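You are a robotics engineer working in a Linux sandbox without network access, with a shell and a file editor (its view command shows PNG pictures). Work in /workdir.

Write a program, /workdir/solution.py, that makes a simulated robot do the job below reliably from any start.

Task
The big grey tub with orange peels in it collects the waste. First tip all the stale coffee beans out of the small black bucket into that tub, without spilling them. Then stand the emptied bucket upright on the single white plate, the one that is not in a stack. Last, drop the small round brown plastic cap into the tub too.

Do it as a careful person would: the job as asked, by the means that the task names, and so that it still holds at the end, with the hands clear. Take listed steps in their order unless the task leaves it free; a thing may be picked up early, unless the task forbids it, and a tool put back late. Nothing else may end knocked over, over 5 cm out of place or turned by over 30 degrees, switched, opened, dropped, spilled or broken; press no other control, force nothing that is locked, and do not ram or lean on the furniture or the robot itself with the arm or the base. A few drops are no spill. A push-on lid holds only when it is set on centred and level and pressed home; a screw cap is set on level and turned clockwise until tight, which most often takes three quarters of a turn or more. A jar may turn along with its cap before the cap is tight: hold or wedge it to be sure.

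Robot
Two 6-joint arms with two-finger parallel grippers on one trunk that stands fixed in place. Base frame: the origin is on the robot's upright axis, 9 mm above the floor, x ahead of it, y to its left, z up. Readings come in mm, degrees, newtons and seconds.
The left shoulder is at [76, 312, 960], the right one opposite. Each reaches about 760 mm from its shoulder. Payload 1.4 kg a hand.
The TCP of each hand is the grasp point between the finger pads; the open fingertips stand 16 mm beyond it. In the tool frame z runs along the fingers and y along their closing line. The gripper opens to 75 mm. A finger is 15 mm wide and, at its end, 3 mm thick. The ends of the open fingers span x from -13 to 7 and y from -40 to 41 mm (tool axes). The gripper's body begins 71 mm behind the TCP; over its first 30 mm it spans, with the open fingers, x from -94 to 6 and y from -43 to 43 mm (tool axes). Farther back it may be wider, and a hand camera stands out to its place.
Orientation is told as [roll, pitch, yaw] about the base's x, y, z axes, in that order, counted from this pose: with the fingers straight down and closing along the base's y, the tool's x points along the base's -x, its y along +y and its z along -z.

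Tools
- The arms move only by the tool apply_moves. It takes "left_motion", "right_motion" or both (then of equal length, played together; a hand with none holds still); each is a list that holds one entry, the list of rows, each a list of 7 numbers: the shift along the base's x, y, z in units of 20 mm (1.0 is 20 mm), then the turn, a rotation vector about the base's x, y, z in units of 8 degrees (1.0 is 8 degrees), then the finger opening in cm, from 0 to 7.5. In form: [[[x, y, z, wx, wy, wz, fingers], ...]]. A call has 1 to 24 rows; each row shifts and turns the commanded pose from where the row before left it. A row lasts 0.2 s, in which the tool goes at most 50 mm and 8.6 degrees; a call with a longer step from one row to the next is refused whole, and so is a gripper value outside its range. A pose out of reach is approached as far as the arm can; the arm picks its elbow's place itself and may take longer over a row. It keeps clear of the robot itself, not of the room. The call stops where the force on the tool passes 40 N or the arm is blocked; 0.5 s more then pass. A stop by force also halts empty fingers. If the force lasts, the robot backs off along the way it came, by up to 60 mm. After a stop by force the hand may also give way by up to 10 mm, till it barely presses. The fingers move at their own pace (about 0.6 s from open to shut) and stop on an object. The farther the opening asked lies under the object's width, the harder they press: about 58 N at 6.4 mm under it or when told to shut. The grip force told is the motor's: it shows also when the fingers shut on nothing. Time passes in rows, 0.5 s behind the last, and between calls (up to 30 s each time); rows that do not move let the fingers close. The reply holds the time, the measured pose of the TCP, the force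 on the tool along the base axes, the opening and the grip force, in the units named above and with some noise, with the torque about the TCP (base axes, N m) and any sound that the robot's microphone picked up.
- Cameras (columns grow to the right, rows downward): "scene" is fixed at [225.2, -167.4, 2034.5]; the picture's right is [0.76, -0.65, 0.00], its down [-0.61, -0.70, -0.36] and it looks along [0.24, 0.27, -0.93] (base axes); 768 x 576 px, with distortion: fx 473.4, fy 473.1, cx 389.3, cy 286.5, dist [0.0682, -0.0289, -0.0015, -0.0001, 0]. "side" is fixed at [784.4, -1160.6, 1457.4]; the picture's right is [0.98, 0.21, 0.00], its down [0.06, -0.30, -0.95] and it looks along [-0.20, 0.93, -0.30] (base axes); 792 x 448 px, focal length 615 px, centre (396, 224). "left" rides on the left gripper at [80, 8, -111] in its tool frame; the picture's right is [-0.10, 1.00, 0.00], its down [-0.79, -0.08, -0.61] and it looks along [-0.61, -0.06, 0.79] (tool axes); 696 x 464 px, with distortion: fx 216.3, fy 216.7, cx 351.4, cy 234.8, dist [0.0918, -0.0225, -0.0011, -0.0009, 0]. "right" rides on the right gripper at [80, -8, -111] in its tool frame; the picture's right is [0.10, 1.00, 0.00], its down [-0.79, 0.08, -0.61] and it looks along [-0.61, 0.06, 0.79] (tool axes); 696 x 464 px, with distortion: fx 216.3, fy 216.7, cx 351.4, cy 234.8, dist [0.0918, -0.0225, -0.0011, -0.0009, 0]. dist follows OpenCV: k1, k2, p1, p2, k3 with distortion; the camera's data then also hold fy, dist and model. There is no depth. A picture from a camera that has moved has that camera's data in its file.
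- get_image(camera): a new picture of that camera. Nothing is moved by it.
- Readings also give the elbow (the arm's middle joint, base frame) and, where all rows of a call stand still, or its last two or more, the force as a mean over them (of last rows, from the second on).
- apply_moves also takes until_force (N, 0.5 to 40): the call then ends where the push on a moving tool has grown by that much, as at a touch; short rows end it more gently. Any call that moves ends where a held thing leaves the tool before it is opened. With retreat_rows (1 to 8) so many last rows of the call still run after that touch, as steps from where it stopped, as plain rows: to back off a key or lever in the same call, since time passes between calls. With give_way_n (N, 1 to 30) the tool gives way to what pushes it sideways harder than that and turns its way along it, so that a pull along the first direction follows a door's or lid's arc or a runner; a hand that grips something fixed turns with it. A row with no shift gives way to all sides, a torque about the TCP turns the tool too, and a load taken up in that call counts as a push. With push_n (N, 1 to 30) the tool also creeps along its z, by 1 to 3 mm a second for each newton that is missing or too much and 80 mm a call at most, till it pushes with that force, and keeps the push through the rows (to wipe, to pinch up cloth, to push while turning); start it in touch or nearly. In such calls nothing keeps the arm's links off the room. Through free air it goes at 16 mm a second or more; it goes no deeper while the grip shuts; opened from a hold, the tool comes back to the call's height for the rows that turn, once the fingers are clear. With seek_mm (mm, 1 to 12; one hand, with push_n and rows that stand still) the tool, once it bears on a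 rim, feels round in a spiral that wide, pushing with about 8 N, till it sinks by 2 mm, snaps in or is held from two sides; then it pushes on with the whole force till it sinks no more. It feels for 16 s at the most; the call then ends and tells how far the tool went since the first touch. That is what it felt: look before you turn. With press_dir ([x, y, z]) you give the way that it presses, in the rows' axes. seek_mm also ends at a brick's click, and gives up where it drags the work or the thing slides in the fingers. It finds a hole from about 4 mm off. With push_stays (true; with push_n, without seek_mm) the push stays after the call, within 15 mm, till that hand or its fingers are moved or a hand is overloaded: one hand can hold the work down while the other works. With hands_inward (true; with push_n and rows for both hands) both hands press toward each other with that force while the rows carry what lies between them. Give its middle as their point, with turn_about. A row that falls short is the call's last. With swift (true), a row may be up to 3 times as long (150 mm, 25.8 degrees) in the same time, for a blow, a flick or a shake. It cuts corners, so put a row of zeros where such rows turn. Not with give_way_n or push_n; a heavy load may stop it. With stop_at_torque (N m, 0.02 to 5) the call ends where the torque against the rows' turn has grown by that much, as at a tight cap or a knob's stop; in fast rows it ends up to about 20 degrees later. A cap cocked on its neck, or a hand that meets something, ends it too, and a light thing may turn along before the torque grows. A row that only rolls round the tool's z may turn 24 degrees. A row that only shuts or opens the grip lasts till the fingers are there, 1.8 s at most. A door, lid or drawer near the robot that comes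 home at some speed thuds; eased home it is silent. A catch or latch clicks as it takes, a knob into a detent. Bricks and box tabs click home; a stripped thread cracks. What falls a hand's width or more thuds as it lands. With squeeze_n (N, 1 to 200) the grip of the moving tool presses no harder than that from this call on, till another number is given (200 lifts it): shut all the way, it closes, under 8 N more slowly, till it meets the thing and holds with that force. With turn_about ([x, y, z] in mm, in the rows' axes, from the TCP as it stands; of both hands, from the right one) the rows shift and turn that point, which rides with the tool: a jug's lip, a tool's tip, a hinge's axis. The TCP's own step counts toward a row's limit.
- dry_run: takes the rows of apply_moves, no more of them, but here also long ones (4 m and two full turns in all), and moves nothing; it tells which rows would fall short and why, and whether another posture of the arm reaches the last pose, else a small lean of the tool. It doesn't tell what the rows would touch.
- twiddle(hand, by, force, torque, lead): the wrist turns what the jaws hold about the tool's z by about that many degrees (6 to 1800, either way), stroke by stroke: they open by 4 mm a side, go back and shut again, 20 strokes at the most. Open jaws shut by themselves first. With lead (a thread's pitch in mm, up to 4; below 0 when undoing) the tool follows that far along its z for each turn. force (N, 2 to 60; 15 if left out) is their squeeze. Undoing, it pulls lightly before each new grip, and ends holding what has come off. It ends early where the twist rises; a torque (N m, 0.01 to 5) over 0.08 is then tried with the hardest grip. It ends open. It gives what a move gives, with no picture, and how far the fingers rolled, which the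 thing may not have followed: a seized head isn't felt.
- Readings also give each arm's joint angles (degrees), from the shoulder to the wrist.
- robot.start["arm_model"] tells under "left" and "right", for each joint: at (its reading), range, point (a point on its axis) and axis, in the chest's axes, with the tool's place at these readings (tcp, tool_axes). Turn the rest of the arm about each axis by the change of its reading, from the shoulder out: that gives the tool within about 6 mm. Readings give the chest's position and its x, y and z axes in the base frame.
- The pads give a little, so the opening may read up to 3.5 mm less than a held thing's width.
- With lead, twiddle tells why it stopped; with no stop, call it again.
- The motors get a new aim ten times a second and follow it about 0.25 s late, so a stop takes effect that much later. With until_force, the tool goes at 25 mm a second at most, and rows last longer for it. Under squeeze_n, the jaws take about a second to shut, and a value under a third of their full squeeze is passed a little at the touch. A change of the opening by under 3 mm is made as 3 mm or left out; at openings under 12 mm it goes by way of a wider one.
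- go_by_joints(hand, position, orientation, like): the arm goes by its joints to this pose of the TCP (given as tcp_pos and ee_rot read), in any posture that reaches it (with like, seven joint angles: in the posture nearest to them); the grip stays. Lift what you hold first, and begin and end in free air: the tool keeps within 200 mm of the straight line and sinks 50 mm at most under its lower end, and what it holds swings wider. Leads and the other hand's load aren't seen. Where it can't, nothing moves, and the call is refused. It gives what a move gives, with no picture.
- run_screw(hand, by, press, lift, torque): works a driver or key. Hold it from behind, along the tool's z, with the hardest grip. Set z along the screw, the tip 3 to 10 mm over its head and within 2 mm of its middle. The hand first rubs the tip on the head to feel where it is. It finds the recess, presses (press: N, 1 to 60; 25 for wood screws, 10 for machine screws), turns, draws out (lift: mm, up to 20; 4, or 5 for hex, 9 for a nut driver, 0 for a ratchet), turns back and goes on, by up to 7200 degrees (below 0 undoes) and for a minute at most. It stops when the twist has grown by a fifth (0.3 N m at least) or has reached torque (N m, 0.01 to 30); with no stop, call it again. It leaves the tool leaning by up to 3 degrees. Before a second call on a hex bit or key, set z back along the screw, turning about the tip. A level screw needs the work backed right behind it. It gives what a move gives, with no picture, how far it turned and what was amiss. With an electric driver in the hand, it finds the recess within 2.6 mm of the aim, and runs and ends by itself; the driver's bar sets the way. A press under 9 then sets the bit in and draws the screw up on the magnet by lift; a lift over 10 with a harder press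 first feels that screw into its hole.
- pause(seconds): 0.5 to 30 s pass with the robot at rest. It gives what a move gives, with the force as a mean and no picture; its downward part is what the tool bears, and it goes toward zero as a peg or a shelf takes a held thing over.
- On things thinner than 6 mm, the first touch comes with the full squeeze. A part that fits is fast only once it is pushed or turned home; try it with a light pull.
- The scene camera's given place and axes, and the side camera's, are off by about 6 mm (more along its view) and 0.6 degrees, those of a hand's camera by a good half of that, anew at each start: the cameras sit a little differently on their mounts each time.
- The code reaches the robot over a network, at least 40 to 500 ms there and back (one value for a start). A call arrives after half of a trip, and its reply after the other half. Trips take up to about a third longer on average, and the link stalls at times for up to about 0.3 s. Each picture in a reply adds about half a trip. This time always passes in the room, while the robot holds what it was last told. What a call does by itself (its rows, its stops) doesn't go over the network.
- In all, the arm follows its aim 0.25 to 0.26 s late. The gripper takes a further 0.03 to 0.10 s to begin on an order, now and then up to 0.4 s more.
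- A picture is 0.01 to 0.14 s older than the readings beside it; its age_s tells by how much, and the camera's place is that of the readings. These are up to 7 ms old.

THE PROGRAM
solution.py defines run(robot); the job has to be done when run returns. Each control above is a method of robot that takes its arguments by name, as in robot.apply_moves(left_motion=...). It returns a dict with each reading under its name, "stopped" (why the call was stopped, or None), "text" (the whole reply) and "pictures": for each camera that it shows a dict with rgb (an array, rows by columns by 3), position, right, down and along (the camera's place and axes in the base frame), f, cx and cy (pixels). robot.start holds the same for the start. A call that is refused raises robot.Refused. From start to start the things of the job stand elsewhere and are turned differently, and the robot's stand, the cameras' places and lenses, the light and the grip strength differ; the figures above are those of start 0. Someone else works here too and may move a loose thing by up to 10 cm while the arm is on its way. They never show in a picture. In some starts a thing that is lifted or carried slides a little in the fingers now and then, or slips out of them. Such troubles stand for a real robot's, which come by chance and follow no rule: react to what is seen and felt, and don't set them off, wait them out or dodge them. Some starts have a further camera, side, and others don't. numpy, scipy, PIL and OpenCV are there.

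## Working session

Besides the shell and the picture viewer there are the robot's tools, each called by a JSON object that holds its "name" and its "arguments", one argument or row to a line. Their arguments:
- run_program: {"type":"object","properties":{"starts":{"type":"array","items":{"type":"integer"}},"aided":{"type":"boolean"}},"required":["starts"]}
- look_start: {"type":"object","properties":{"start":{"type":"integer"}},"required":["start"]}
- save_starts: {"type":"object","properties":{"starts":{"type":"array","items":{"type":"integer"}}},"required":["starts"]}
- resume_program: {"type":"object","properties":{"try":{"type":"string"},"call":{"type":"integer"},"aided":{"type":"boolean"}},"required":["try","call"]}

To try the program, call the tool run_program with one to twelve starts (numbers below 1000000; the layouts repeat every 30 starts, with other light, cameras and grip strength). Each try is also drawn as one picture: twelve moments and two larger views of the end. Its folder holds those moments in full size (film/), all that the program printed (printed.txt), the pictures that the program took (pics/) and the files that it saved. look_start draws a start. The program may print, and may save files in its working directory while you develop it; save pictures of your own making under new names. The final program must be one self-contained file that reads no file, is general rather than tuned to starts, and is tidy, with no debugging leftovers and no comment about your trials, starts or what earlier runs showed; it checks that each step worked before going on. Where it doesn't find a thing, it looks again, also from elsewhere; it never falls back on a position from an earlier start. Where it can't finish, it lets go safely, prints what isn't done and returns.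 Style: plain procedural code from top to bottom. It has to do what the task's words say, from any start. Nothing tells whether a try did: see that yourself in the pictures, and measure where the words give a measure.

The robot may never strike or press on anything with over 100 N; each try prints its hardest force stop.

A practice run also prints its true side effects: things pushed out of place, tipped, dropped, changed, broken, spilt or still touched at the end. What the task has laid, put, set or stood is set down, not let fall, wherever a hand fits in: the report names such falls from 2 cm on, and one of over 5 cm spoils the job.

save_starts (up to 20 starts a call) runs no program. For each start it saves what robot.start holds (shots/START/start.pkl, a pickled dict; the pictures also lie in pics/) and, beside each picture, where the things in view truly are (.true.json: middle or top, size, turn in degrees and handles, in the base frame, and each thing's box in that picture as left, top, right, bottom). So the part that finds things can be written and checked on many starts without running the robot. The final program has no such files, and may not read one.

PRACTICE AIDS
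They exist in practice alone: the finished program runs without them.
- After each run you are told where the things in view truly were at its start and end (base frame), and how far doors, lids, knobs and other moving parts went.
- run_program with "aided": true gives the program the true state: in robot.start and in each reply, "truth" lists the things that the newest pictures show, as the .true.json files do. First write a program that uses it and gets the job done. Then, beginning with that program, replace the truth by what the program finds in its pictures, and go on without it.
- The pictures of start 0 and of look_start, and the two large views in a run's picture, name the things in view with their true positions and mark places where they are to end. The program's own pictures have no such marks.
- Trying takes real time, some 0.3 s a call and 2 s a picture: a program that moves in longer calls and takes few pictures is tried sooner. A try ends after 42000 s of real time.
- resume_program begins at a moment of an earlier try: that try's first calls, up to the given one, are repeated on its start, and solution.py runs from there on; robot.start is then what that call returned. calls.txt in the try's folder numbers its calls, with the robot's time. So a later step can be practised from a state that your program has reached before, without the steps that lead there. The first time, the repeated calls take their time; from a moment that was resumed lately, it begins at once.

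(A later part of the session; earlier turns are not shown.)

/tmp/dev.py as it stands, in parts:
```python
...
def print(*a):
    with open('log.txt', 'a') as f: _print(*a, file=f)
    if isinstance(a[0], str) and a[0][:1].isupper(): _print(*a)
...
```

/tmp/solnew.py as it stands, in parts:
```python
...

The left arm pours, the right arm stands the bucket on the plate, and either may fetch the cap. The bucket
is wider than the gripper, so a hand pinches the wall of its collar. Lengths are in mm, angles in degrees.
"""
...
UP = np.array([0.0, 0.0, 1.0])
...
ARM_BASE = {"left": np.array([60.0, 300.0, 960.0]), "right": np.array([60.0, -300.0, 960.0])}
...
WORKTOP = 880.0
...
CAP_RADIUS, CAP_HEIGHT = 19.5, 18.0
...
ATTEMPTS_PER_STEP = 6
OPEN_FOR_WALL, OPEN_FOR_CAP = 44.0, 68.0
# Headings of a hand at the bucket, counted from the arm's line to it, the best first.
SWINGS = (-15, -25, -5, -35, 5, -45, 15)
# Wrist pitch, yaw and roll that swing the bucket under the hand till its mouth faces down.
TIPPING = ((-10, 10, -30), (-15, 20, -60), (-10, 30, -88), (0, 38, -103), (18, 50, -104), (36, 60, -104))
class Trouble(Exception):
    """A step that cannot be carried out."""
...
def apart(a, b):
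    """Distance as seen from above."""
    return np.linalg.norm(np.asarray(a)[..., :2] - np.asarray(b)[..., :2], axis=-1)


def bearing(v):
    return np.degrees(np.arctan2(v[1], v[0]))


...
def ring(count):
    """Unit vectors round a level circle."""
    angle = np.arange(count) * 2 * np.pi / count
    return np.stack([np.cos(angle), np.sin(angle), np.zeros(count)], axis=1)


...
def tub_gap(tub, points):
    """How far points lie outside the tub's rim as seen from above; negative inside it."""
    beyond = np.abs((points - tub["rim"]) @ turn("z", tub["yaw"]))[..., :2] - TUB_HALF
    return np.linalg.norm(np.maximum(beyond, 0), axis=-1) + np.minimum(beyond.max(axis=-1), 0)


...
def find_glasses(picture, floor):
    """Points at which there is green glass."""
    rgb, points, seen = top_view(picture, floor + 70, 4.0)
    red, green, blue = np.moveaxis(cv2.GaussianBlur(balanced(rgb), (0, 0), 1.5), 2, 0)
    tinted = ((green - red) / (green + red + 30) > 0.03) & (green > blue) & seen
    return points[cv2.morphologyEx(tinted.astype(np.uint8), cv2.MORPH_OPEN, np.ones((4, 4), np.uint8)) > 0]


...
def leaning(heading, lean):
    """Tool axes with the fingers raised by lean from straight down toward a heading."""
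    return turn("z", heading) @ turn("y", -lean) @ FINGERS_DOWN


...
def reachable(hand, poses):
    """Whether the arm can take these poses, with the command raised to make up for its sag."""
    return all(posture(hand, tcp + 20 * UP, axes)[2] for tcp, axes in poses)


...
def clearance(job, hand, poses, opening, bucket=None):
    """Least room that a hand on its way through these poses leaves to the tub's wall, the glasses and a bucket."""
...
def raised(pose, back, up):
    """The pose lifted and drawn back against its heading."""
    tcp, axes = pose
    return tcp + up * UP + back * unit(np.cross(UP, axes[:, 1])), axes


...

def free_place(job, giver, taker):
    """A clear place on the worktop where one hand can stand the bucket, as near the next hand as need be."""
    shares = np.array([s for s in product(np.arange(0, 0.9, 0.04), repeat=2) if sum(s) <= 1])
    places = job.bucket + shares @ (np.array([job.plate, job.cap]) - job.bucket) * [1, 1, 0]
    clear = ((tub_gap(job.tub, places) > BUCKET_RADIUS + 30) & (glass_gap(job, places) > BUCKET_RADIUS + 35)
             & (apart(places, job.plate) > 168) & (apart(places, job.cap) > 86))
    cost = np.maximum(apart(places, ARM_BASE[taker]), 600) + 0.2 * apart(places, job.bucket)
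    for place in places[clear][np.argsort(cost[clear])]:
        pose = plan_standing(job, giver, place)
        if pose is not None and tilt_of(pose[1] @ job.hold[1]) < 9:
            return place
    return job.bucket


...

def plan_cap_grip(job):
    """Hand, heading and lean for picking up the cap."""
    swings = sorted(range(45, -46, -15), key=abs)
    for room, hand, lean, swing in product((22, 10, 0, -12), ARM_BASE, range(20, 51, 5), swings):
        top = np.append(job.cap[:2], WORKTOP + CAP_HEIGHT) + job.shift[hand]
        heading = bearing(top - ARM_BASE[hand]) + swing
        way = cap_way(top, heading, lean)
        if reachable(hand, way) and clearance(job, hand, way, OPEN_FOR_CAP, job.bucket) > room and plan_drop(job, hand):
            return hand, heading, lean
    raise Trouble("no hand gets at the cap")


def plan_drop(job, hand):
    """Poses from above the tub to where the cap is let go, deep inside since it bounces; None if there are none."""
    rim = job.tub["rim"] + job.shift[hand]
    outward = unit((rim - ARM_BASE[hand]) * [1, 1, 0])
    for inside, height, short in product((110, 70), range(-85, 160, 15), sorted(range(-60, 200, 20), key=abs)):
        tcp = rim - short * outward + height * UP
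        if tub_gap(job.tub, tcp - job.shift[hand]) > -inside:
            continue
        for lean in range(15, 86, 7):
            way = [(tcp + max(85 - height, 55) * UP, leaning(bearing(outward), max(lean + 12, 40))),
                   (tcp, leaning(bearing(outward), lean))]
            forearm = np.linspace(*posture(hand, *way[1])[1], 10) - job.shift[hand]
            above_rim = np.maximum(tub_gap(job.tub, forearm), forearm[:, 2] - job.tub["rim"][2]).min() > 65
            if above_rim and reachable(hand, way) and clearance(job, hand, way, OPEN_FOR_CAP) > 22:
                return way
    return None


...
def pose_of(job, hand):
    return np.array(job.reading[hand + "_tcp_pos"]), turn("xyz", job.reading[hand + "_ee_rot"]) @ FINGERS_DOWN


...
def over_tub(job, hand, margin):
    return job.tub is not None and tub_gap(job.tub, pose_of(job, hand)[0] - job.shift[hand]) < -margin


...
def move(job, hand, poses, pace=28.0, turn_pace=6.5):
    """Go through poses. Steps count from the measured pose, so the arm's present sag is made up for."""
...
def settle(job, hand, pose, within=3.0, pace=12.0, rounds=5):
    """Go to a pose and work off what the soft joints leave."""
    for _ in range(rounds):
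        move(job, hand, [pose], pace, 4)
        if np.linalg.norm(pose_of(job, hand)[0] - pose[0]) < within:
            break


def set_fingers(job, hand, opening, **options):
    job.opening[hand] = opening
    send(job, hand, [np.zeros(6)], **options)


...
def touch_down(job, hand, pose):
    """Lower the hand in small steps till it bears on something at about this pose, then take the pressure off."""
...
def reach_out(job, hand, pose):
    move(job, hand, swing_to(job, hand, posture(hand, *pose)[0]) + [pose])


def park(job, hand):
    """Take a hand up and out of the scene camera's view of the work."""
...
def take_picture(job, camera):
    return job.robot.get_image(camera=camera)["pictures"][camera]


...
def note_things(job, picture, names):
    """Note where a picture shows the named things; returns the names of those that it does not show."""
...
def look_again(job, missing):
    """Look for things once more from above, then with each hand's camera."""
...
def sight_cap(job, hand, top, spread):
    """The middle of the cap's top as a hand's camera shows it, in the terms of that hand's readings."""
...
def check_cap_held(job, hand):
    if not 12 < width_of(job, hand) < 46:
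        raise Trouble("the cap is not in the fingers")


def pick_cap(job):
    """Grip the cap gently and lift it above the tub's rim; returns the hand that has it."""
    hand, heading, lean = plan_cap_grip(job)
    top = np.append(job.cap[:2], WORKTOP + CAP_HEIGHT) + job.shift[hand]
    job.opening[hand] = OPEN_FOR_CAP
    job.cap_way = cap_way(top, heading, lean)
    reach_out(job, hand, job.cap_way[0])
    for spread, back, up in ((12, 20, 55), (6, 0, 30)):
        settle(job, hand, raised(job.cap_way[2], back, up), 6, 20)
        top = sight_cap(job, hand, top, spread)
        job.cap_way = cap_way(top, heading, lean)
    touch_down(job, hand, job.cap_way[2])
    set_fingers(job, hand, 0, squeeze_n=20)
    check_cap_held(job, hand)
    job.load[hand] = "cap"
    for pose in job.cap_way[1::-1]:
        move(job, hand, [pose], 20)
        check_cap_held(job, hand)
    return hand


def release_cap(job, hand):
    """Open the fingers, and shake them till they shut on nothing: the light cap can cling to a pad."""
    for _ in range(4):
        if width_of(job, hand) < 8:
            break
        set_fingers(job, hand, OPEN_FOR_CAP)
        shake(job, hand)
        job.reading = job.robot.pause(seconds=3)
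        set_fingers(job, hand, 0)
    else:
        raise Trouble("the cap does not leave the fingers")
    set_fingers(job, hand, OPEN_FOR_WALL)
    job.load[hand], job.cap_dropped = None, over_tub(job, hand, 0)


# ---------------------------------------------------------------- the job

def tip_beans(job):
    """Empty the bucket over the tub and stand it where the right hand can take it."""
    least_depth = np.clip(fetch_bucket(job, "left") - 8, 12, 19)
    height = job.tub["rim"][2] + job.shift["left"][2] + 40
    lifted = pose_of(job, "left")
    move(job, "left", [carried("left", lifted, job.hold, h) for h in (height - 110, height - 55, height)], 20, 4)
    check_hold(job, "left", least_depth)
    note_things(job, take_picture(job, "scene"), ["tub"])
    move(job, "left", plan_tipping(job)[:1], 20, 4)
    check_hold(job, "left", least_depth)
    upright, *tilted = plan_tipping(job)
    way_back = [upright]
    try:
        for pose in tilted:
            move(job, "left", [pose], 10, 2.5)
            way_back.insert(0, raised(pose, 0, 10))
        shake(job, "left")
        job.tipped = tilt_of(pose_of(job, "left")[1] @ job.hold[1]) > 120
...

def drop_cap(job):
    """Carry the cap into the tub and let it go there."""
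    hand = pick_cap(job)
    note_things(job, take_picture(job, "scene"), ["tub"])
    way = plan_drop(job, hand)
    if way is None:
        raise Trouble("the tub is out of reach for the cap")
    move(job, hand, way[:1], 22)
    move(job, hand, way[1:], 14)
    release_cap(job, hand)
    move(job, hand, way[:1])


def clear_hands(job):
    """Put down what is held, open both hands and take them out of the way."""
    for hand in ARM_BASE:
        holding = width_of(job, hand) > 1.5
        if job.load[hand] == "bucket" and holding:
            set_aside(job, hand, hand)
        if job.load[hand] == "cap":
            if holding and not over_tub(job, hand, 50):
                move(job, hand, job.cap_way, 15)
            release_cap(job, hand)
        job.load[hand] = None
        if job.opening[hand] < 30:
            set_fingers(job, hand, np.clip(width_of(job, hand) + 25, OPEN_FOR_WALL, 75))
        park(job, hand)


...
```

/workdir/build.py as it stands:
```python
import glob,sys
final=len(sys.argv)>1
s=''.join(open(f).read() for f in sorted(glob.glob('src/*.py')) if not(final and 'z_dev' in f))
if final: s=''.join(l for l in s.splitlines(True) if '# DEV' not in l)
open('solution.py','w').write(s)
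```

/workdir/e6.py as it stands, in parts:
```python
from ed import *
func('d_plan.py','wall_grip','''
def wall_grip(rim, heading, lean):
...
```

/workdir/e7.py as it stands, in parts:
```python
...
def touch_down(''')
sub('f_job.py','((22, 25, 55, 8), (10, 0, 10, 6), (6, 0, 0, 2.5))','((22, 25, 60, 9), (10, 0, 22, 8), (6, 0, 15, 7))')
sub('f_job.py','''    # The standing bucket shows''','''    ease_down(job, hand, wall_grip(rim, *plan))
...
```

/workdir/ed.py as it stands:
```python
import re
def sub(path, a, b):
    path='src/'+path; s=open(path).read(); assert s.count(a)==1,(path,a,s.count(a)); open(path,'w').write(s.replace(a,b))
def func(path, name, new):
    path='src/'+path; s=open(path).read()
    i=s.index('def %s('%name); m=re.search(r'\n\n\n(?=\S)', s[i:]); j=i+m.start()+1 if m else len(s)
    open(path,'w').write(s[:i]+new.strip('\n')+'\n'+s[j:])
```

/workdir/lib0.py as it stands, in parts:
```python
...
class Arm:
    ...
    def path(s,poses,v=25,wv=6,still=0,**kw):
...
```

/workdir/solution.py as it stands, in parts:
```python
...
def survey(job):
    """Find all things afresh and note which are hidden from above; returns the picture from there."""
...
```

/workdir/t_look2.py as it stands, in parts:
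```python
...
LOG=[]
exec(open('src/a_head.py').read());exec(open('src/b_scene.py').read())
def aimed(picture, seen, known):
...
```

```bash
cd /workdir && rm -rf src_bak4 && cp -r src src_bak4 && python3 - <<'E'
from ed import *
sub('a_head.py','''The left arm pours, the right arm stands the bucket on the plate, and either may fetch the cap. The bucket
is wider than the gripper,''','''The left arm pours and drops the cap; the right arm stands the bucket on the plate. The bucket is
wider than the gripper,''')
sub('d_plan.py','''def free_place(job, giver, taker):''','''def places_between(origin, *others):
    """Places in the triangle between three things, and so surely on the worktop."""
    shares = np.array([s for s in product(np.arange(0, 0.9, 0.04), repeat=2) if sum(s) <= 1])
    return origin + shares @ (np.array(others) - origin) * [1, 1, 0]


def free_place(job, giver, taker):''')
sub('d_plan.py','''    shares = np.array([s for s in product(np.arange(0, 0.9, 0.04), repeat=2) if sum(s) <= 1])
    places = job.bucket + shares @ (np.array([job.plate, job.cap]) - job.bucket) * [1, 1, 0]
''','''    places = places_between(job.bucket, job.plate, job.cap)
''')
func('d_plan.py','cap_way','''def plan_cap_way(job, hand, place, rooms=(22, 10, 0, -12)):
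    """Poses from high above a place down to the grip round the cap there; None if there are none."""
    top = np.append(place[:2], WORKTOP + CAP_HEIGHT) + job.shift[hand]
    for room, lean, swing in product(rooms, range(20, 51, 5), sorted(range(45, -46, -15), key=abs)):
        heading = bearing(top - ARM_BASE[hand]) + swing
        grip = raised((top, leaning(heading, lean)), CAP_AHEAD, 0)
        way = [(raised(grip, 30, 215)[0], leaning(heading, lean + 18)), raised(grip, 20, 55), grip]
        if reachable(hand, way) and clearance(job, hand, way, OPEN_FOR_CAP, job.bucket) > room:
            return way
    return None
''')
func('d_plan.py','plan_cap_grip','''def plan_cap_rest(job):
    """The right hand's way to the nearest place at which the left hand has room to take the cap."""
    places = places_between(job.cap, job.plate, job.tub["rim"])
    places = places[(tub_gap(job.tub, places) > 70) & (apart(places, job.plate) > 140)
                    & (apart(places, ARM_BASE["left"]) < 635)]
    for room, place in product((25, 10), places[np.argsort(apart(places, job.cap))]):
        way = plan_cap_way(job, "left", place, [room]) and plan_cap_way(job, "right", place, [room])
        if way:
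            return way
    raise Trouble("there is no clear place for the cap")
''')
sub('a_head.py','''OPEN_FOR_WALL, OPEN_FOR_CAP = 44.0, 68.0
''','''OPEN_FOR_WALL, OPEN_FOR_CAP = 44.0, 68.0
# How far the middle of the gripped cap's top lies ahead of the TCP.
CAP_AHEAD = 4.0
''')
func('f_job.py','pick_cap','''def pick_cap(job, hand):
    """Grip the cap gently and lift it above the tub's rim."""
    way = plan_cap_way(job, hand, job.cap)
    if way is None:
        raise Trouble(f"the {hand} hand does not get at the cap")
    print("cap plan", hand, way[2][0], way[2][1][:, 2] * 100)  # DEV
    job.opening[hand] = OPEN_FOR_CAP
    reach_out(job, hand, way[0])
    for spread, back, up in ((12, 20, 55), (6, 0, 30)):
        settle(job, hand, raised(way[2], back, up), 6, 20)
        top = raised(way[2], -CAP_AHEAD, 0)[0]
        miss = sight_cap(job, hand, top, spread) - top
        way = [(tcp + miss, axes) for tcp, axes in way]
    touch_down(job, hand, way[2])
    set_fingers(job, hand, 0, squeeze_n=20)
    check_cap_held(job, hand)
    job.load[hand], job.cap_way = "cap", way
    for pose in way[1::-1]:
        move(job, hand, [pose], 20)
        check_cap_held(job, hand)
''')
sub('f_job.py','''    job.load[hand], job.cap_dropped = None, over_tub(job, hand, 0)
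''','''    job.load[hand], job.cap_dropped = None, over_tub(job, hand, 0)


def lay_cap(job, hand, way):
    """Set the cap down on the worktop and lift the fingers off it."""
    move(job, hand, way[:2], 15)
    touch_down(job, hand, way[2])
    set_fingers(job, hand, OPEN_FOR_CAP)
    settle(job, hand, raised(pose_of(job, hand), 0, 35), 8)
    release_cap(job, hand)


def fetch_cap(job):
    """Pick up the cap with the left hand; where that has no room for it, the right hand first lays it clear."""
    if plan_cap_way(job, "left", job.cap, [0]) is None and plan_cap_way(job, "right", job.cap):
        way = plan_cap_rest(job)
        pick_cap(job, "right")
        lay_cap(job, "right", way)
        park(job, "right")
        look_again(job, ["cap"])
    pick_cap(job, "left")
''')
func('f_job.py','drop_cap','''def drop_cap(job):
    """Carry the cap into the tub and let it go there."""
    fetch_cap(job)
    note_things(job, take_picture(job, "scene"), ["tub"])
    above, inside = plan_drop(job, "left")
    move(job, "left", [above], 22)
    move(job, "left", [inside], 14)
    release_cap(job, "left")
    take_picture(job, "left")  # DEV
    move(job, "left", [above])
''')
sub('f_job.py','''        if job.load[hand] == "cap":
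            if holding and not over_tub(job, hand, 50):
                move(job, hand, job.cap_way, 15)
            release_cap(job, hand)
''','''        elif job.load[hand] == "cap" and holding and not over_tub(job, hand, 50):
            lay_cap(job, hand, job.cap_way)
        elif job.load[hand] == "cap":
            release_cap(job, hand)
''')
sub('d_plan.py','''deep inside since it bounces; None if there are none."""''','''deep inside so that it cannot bounce out."""''')
sub('d_plan.py','''OPEN_FOR_CAP) > 22:
                return way
    return None''','''OPEN_FOR_CAP) > 22:
                return way
    raise Trouble("the tub is out of reach for the cap")''')
E
python3 build.py final && cp solution.py /tmp/solnew.py && awk 'length>120' solution.py; cp solution_v28.py solution.py; cat > t_capfar2.py <<'E'
import json,glob,pickle,sys,time
sys.path.insert(0,'/tmp')
from solnew import *
from multiprocessing import Pool
def one(s):
    T={t['name']:t for f in glob.glob(f'shots/{s}/pics/*.true.json') for t in json.load(open(f))['things']}
    d=pickle.load(open(f'shots/{s}/start.pkl','rb'));sh=np.array([4,0,6.])
    P=lambda n,h:np.array([*T[n]['centre'][:2],880.+h])
    job=SimpleNamespace(shift={h:sh for h in ARM_BASE},tub=dict(rim=P('bussing tub',160),yaw=T['bussing tub']['yaw']),plate=P('breakfast plate',22),bucket=P('breakfast plate',126),glasses=find_glasses(d['pictures']['scene'],880.))
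    plan_drop(job,'left');out=[]
    for k,v in enumerate([0*UP,*ring(8)*90]):
        job.cap=c=P('lid',13)+v
        if tub_gap(job.tub,c)<20 or apart(c,job.bucket)<120: continue
        if plan_cap_way(job,'left',c,[0]): r='ok'
        elif plan_cap_way(job,'right',c):
            try: w=plan_cap_rest(job);r='relay'
            except Trouble: r='norest'
        else: r='tight' if plan_cap_way(job,'left',c) else 'none'
        out.append((r+('0' if k==0 else ''),s,c[:2].astype(int).tolist(),int(tub_gap(job.tub,c))))
    return out
if __name__=='__main__':
    R=sum(Pool(2).map(one,list(range(0,30))+list(range(200,240))),[])
    from collections import Counter
    print(Counter(r[0] for r in R),[r for r in R if r[0][:2] not in ('ok','re')])
E
time OMP_NUM_THREADS=1 OPENBLAS_NUM_THREADS=1 python3 t_capfar2.py
```

```text
Counter({'ok': 434, 'relay': 98, 'ok0': 70, 'none': 3}) [('none', 23, [455, 230], 20), ('none', 203, [455, 230], 20), ('none', 233, [455, 230], 20)]
real	0m29.171s
user	0m52.985s
sys	0m0.413s
```

```bash
cd /workdir && python3 build.py && cat >> solution.py <<'E'

_fetch_cap = fetch_cap
def fetch_cap(job):
    if 'moved' not in SEEN:
        SEEN.add('moved')
        if job.cap[1] < -75:
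            place = job.cap + [65, -65, 0]
        else:
            place = next(job.cap + [20, d, 0] for d in range(0, 200, 2) if tub_gap(job.tub, job.cap + [20, d, 0]) < 28)
        print('Test place', place)
        way = plan_cap_way(job, 'right', place)
        pick_cap(job, 'right'); lay_cap(job, 'right', way); park(job, 'right'); survey(job)
    _fetch_cap(job)
E
```

```text
(no output)
```

{"name": "run_program", "arguments": {
  "starts": [0,8,15,22],
  "aided": true
}}

```text
start 0: the program ran to its end; ended at 339 s after 183 calls; force stops 0; side effects: none; picture: runs/030_start0/film.png
truly, at the start (base frame, mm): table bin middle [611.0, 59.0, 930.0], turned 104.0 degrees; bussing tub middle [620.0, 341.0, 951.0], turned 179.0 degrees; breakfast plate middle [512.0, -237.0, 882.0], turned 86.0 degrees; lid middle [436.0, 53.0, 880.0], turned 89.0 degrees; squeezed orange peel middle [525.0, 352.0, 889.0], turned -101.0 degrees; clean bench fourth drawer middle [541.0, -572.0, 738.0], slid to 0.0 (shut 0.0, open 350.0); water-spotted glass middle [694.0, -288.0, 915.0], turned 89.0 degrees; clean bench third drawer middle [548.0, -22.0, 738.0], slid to 0.0 (shut 0.0, open 350.0); juice glass middle [696.0, -198.0, 915.0], turned 89.0 degrees; glass polisher switch middle [666.0, -534.0, 930.0], turned to -11.0 degrees (shut -11.0, open 11.0); squeezed orange peel middle [619.0, 321.0, 889.0], turned -141.0 degrees; clean bench second drawer middle [555.0, 528.0, 738.0], slid to 0.0 (shut 0.0, open 350.0)
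truly, at the end (base frame, mm): table bin middle [509.0, -235.0, 938.0], turned 51.0 degrees; bussing tub middle [620.0, 342.0, 951.0], turned 179.0 degrees; breakfast plate middle [512.0, -237.0, 882.0], turned 86.0 degrees; lid middle [656.0, 354.0, 899.0], turned 158.0 degrees; squeezed orange peel middle [525.0, 354.0, 889.0], turned -101.0 degrees
truly, parts that move: clean bench fourth drawer slides from 0 (shut) to 350 (open) mm: 0 at the start, 0 to 0 on the way, 0 at the end; clean bench third drawer slides from 0 (shut) to 350 (open) mm: 0 at the start, 0 to 0 on the way, 0 at the end; glass polisher switch turns from -11 (shut) to 11 (open) degrees: -11 at the start, -11 to -11 on the way, -11 at the end; clean bench second drawer slides from 0 (shut) to 350 (open) mm: 0 at the start, 0 to 0 on the way, 0 at the end; polisher brush turns from 0 (shut) to 360 (open) degrees: 0 at the start, 0 to 0 on the way, 0 at the end
Test place [456.  142.  892.6]
Done.

start 8: the program ran to its end; ended at 589 s after 263 calls; force stops 0; side effects: none; picture: runs/030_start8/film.png
truly, at the start (base frame, mm): table bin middle [616.0, -82.0, 930.0], turned 100.0 degrees; bussing tub middle [679.0, 252.0, 951.0], turned 177.0 degrees; breakfast plate middle [576.0, -358.0, 883.0], turned 81.0 degrees; lid middle [490.0, -103.0, 880.0], turned 89.0 degrees; squeezed orange peel middle [585.0, 268.0, 890.0], turned -103.0 degrees; squeezed orange peel middle [678.0, 232.0, 890.0], turned -143.0 degrees; clean bench third drawer middle [603.0, -69.0, 739.0], slid to 0.0 (shut 0.0, open 350.0); clean bench second drawer middle [613.0, 480.0, 739.0], slid to 0.0 (shut 0.0, open 350.0); water-spotted glass middle [749.0, -336.0, 916.0], turned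 89.0 degrees; juice glass middle [750.0, -246.0, 916.0], turned 89.0 degrees
truly, at the end (base frame, mm): table bin middle [582.0, -361.0, 939.0], turned 56.0 degrees; bussing tub middle [675.0, 260.0, 951.0], turned 174.0 degrees; breakfast plate middle [576.0, -358.0, 883.0], turned 81.0 degrees; lid middle [607.0, -27.0, 880.0], turned 90.0 degrees
truly, parts that move: clean bench third drawer slides from 0 (shut) to 350 (open) mm: 0 at the start, 0 to 0 on the way, 0 at the end; clean bench second drawer slides from 0 (shut) to 350 (open) mm: 0 at the start, 0 to 0 on the way, 0 at the end; glass polisher switch turns from -11 (shut) to 11 (open) degrees: -11 at the start, -11 to -11 on the way, -11 at the end; polisher brush turns from 0 (shut) to 360 (open) degrees: 0 at the start, 0 to 0 on the way, 0 at the end
Setback: the bucket is no longer where it was
Test place [ 561.  -163.   892.6]
Setback: the left hand does not see the cap where it should be
Setback: the left hand does not see the cap where it should be
Setback: the left hand does not see the cap where it should be
Setback: the left hand does not see the cap where it should be
Setback: the left hand does not see the cap where it should be
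Setback: the left hand does not see the cap where it should be
Not done: the cap is not in the tub

start 15: the program ran to its end; ended at 353 s after 195 calls; force stops 0; side effects: none; picture: runs/030_start15/film.png
truly, at the start (base frame, mm): table bin middle [619.0, -35.0, 941.0], turned -179.0 degrees; bussing tub middle [659.0, 306.0, 962.0], turned 178.0 degrees; breakfast plate middle [543.0, -300.0, 893.0], turned -60.0 degrees; lid middle [469.0, 22.0, 891.0], turned 88.0 degrees; squeezed orange peel middle [564.0, 319.0, 900.0], turned -102.0 degrees; clean bench third drawer middle [579.0, -51.0, 749.0], slid to 0.0 (shut 0.0, open 350.0); clean bench fourth drawer middle [560.0, -600.0, 749.0], slid to 0.0 (shut 0.0, open 350.0); water-spotted glass middle [720.0, -320.0, 926.0], turned 88.0 degrees; juice glass middle [723.0, -230.0, 926.0], turned 88.0 degrees
truly, at the end (base frame, mm): table bin middle [545.0, -298.0, 949.0], turned 142.0 degrees; bussing tub middle [658.0, 310.0, 962.0], turned 177.0 degrees; breakfast plate middle [543.0, -300.0, 893.0], turned -60.0 degrees; lid middle [721.0, 271.0, 901.0], turned 83.0 degrees
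truly, parts that move: clean bench third drawer slides from 0 (shut) to 350 (open) mm: 0 at the start, 0 to 0 on the way, 0 at the end; clean bench fourth drawer slides from 0 (shut) to 350 (open) mm: 0 at the start, 0 to 0 on the way, 0 at the end; glass polisher switch turns from -11 (shut) to 11 (open) degrees: -11 at the start, -11 to -11 on the way, -11 at the end; polisher brush turns from 0 (shut) to 360 (open) degrees: 0 at the start, 0 to 0 on the way, 0 at the end; clean bench second drawer slides from 0 (shut) to 350 (open) mm: 0 at the start, 0 to 0 on the way, 0 at the end
Test place [496.  108.  892.6]
Done.

start 22: the program ran to its end; ended at 384 s after 223 calls; force stops 0; side effects: none; picture: runs/030_start22/film.png
truly, at the start (base frame, mm): table bin middle [665.0, -13.0, 945.0], turned 173.0 degrees; bussing tub middle [754.0, 254.0, 966.0], turned 173.0 degrees; breakfast plate middle [556.0, -211.0, 898.0], turned 64.0 degrees; lid middle [542.0, -13.0, 895.0], turned 83.0 degrees; clean bench third drawer middle [644.0, -109.0, 753.0], slid to 0.0 (shut 0.0, open 350.0); squeezed orange peel middle [661.0, 275.0, 905.0], turned -107.0 degrees; water-spotted glass middle [763.0, -389.0, 930.0], turned 83.0 degrees; juice glass middle [773.0, -299.0, 930.0], turned 83.0 degrees; clean bench fourth drawer middle [581.0, -656.0, 753.0], slid to 0.0 (shut 0.0, open 350.0); clean bench second drawer middle [708.0, 437.0, 753.0], slid to 0.0 (shut 0.0, open 350.0)
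truly, at the end (base frame, mm): table bin middle [553.0, -212.0, 954.0], turned -163.0 degrees; bussing tub middle [754.0, 254.0, 966.0], turned 173.0 degrees; breakfast plate middle [556.0, -211.0, 898.0], turned 64.0 degrees; lid middle [773.0, 351.0, 908.0], turned 149.0 degrees
truly, parts that move: clean bench third drawer slides from 0 (shut) to 350 (open) mm: 0 at the start, 0 to 0 on the way, 0 at the end; clean bench fourth drawer slides from 0 (shut) to 350 (open) mm: 0 at the start, 0 to 0 on the way, 0 at the end; clean bench second drawer slides from 0 (shut) to 350 (open) mm: 0 at the start, 0 to 0 on the way, 0 at the end; glass polisher switch turns from -11 (shut) to 11 (open) degrees: -11 at the start, -11 to -11 on the way, -11 at the end
Test place [528.   72.  892.6]
Done.
```

```bash
cd /workdir && cp solution_v28.py solution.py; for d in runs/030_*; do echo == $d; sed -n '/Test place/,$p' $d/log.txt | grep -E "^Test|^cap plan|fingers .* 0 |pic scene|Setback|Done|done" | sed 's/pic scene ([^(]*(/cap (/' | cut -c1-70 | uniq; done
```

```text
== runs/030_start0
Test place [456.  142.  892.6]
cap plan right [442.7  47.7 875. ] [ 25.3  23.  -94. ]
  fingers right 0 38.4 17.2 [436.6  39.7 886.5]
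  fingers right 0 0.0 3.8 [464.6 127.1 923.1]
  cap ([458.0, 142.0, 880.0], 0, [871.0, 889.0])
cap plan right [466.7 134.5 875. ] [ 17.1  74.7 -64.3]
  fingers right 0 38.2 15.6 [465.4 142.6 881.5]
  fingers right 0 0.0 7.5 [476.2  73.2 920.6]
  cap ([469.0, 75.0, 880.0], 0, [871.0, 889.0])
cap plan left [473.1  74.3 888.2] [ 33.3  -8.  -94. ]
  fingers left 0 38.6 15.9 [470.2  76.9 887.3]
  cap ([441.0, 76.0, 1091.0], 18, [1074.0, 1108.0])
  fingers left 0 0.0 0.3 [636.2 342.8 951.4]
  cap ([656.0, 354.0, 899.0], 32, [879.0, 919.0])
Done.
== runs/030_start15
Test place [496.  108.  892.6]
cap plan right [463.6  21.3 894.3] [ 33.1  26.3 -90.6]
  fingers right 0 38.0 16.6 [462.3  10.5 897.9]
  fingers right 0 0.0 7.6 [487.2 104.8 942.3]
  cap ([487.0, 125.0, 891.0], 0, [882.0, 900.0])
cap plan right [483.7 121.9 894.3] [ 19.7  74.  -64.3]
  fingers right 0 38.4 16.5 [486.  116.3 895.2]
  fingers right 0 0.0 0.1 [501.5  48.6 941.2]
  cap ([503.0, 58.0, 891.0], 0, [882.0, 900.0])
cap plan left [491.9  51.1 915.5] [ 50.    0.2 -86.6]
  fingers left 0 38.4 15.9 [498.9  48.6 904.9]
  cap ([477.0, 51.0, 1110.0], 19, [1094.0, 1126.0])
  fingers left 0 0.0 1.8 [658.1 303.5 976. ]
  cap ([721.0, 271.0, 901.0], 179, [892.0, 910.0])
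Done.
== runs/030_start22
Test place [528.   72.  892.6]
cap plan right [499.1 -16.6 912.1] [ 42.   27.1 -86.6]
  fingers right 0 38.5 16.4 [500.1 -13.2 910.8]
  fingers right 0 0.0 2.9 [521.5  72.5 951. ]
  cap ([518.0, 73.0, 895.0], 0, [886.0, 904.0])
cap plan right [509.1  69.9 912.1] [ 24.6  66.3 -70.7]
  fingers right 0 39.2 16.4 [516.9  75.  913.8]
  fingers right 0 0.0 4.5 [517.1  14.4 950.8]
  cap ([517.0, 10.0, 895.0], 0, [886.0, 904.0])
cap plan left [501.4  17.6 905.1] [ 47.7 -15.  -86.6]
  fingers left 0 38.5 16.0 [508.3  15.3 904.4]
  cap ([489.0, 19.0, 1122.0], 18, [1105.0, 1139.0])
  fingers left 0 0.0 2.5 [ 746.3  267.1 1021.3]
  cap ([773.0, 351.0, 908.0], 166, [893.0, 923.0])
Done.
== runs/030_start8
Test place [ 561.  -163.   892.6]
cap plan right [ 490.8 -110.7  886.7] [ 31.3  13.8 -94. ]
  fingers right 0 38.5 16.0 [ 486.4 -105.   888.6]
  fingers right 0 0.0 0.1 [ 550.6 -178.   925.1]
  cap ([555.0, -176.0, 880.0], 0, [871.0, 889.0])
cap plan right [ 556.6 -182.   886.7] [ 41.1   9.8 -90.6]
  fingers right 0 38.5 16.0 [ 555.3 -176.9  888.2]
  fingers right 0 0.0 2.5 [601.1 -29.4 920.6]
  cap ([607.0, -27.0, 880.0], 0, [871.0, 889.0])
cap plan left [607.4 -30.6 889.7] [ 60.5 -36.6 -70.7]
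Setback: the left hand does not see the cap where it should be
  cap ([607.0, -27.0, 880.0], 0, [871.0, 889.0])
cap plan left [607.  -31.6 889.7] [ 73.6 -21.3 -64.3]
Setback: the left hand does not see the cap where it should be
  cap ([607.0, -27.0, 880.0], 0, [871.0, 889.0])
cap plan left [607.  -31.6 889.7] [ 73.6 -21.3 -64.3]
Setback: the left hand does not see the cap where it should be
  cap ([607.0, -27.0, 880.0], 0, [871.0, 889.0])
cap plan left [607.  -31.6 889.7] [ 73.6 -21.3 -64.3]
Setback: the left hand does not see the cap where it should be
  cap ([607.0, -27.0, 880.0], 0, [871.0, 889.0])
cap plan left [607.  -31.6 889.7] [ 73.6 -21.3 -64.3]
Setback: the left hand does not see the cap where it should be
  cap ([607.0, -27.0, 880.0], 0, [871.0, 889.0])
cap plan left [607.  -31.6 889.7] [ 73.6 -21.3 -64.3]
Setback: the left hand does not see the cap where it should be
  cap ([607.0, -27.0, 880.0], 0, [871.0, 889.0])
Not done: the cap is not in the tub
```

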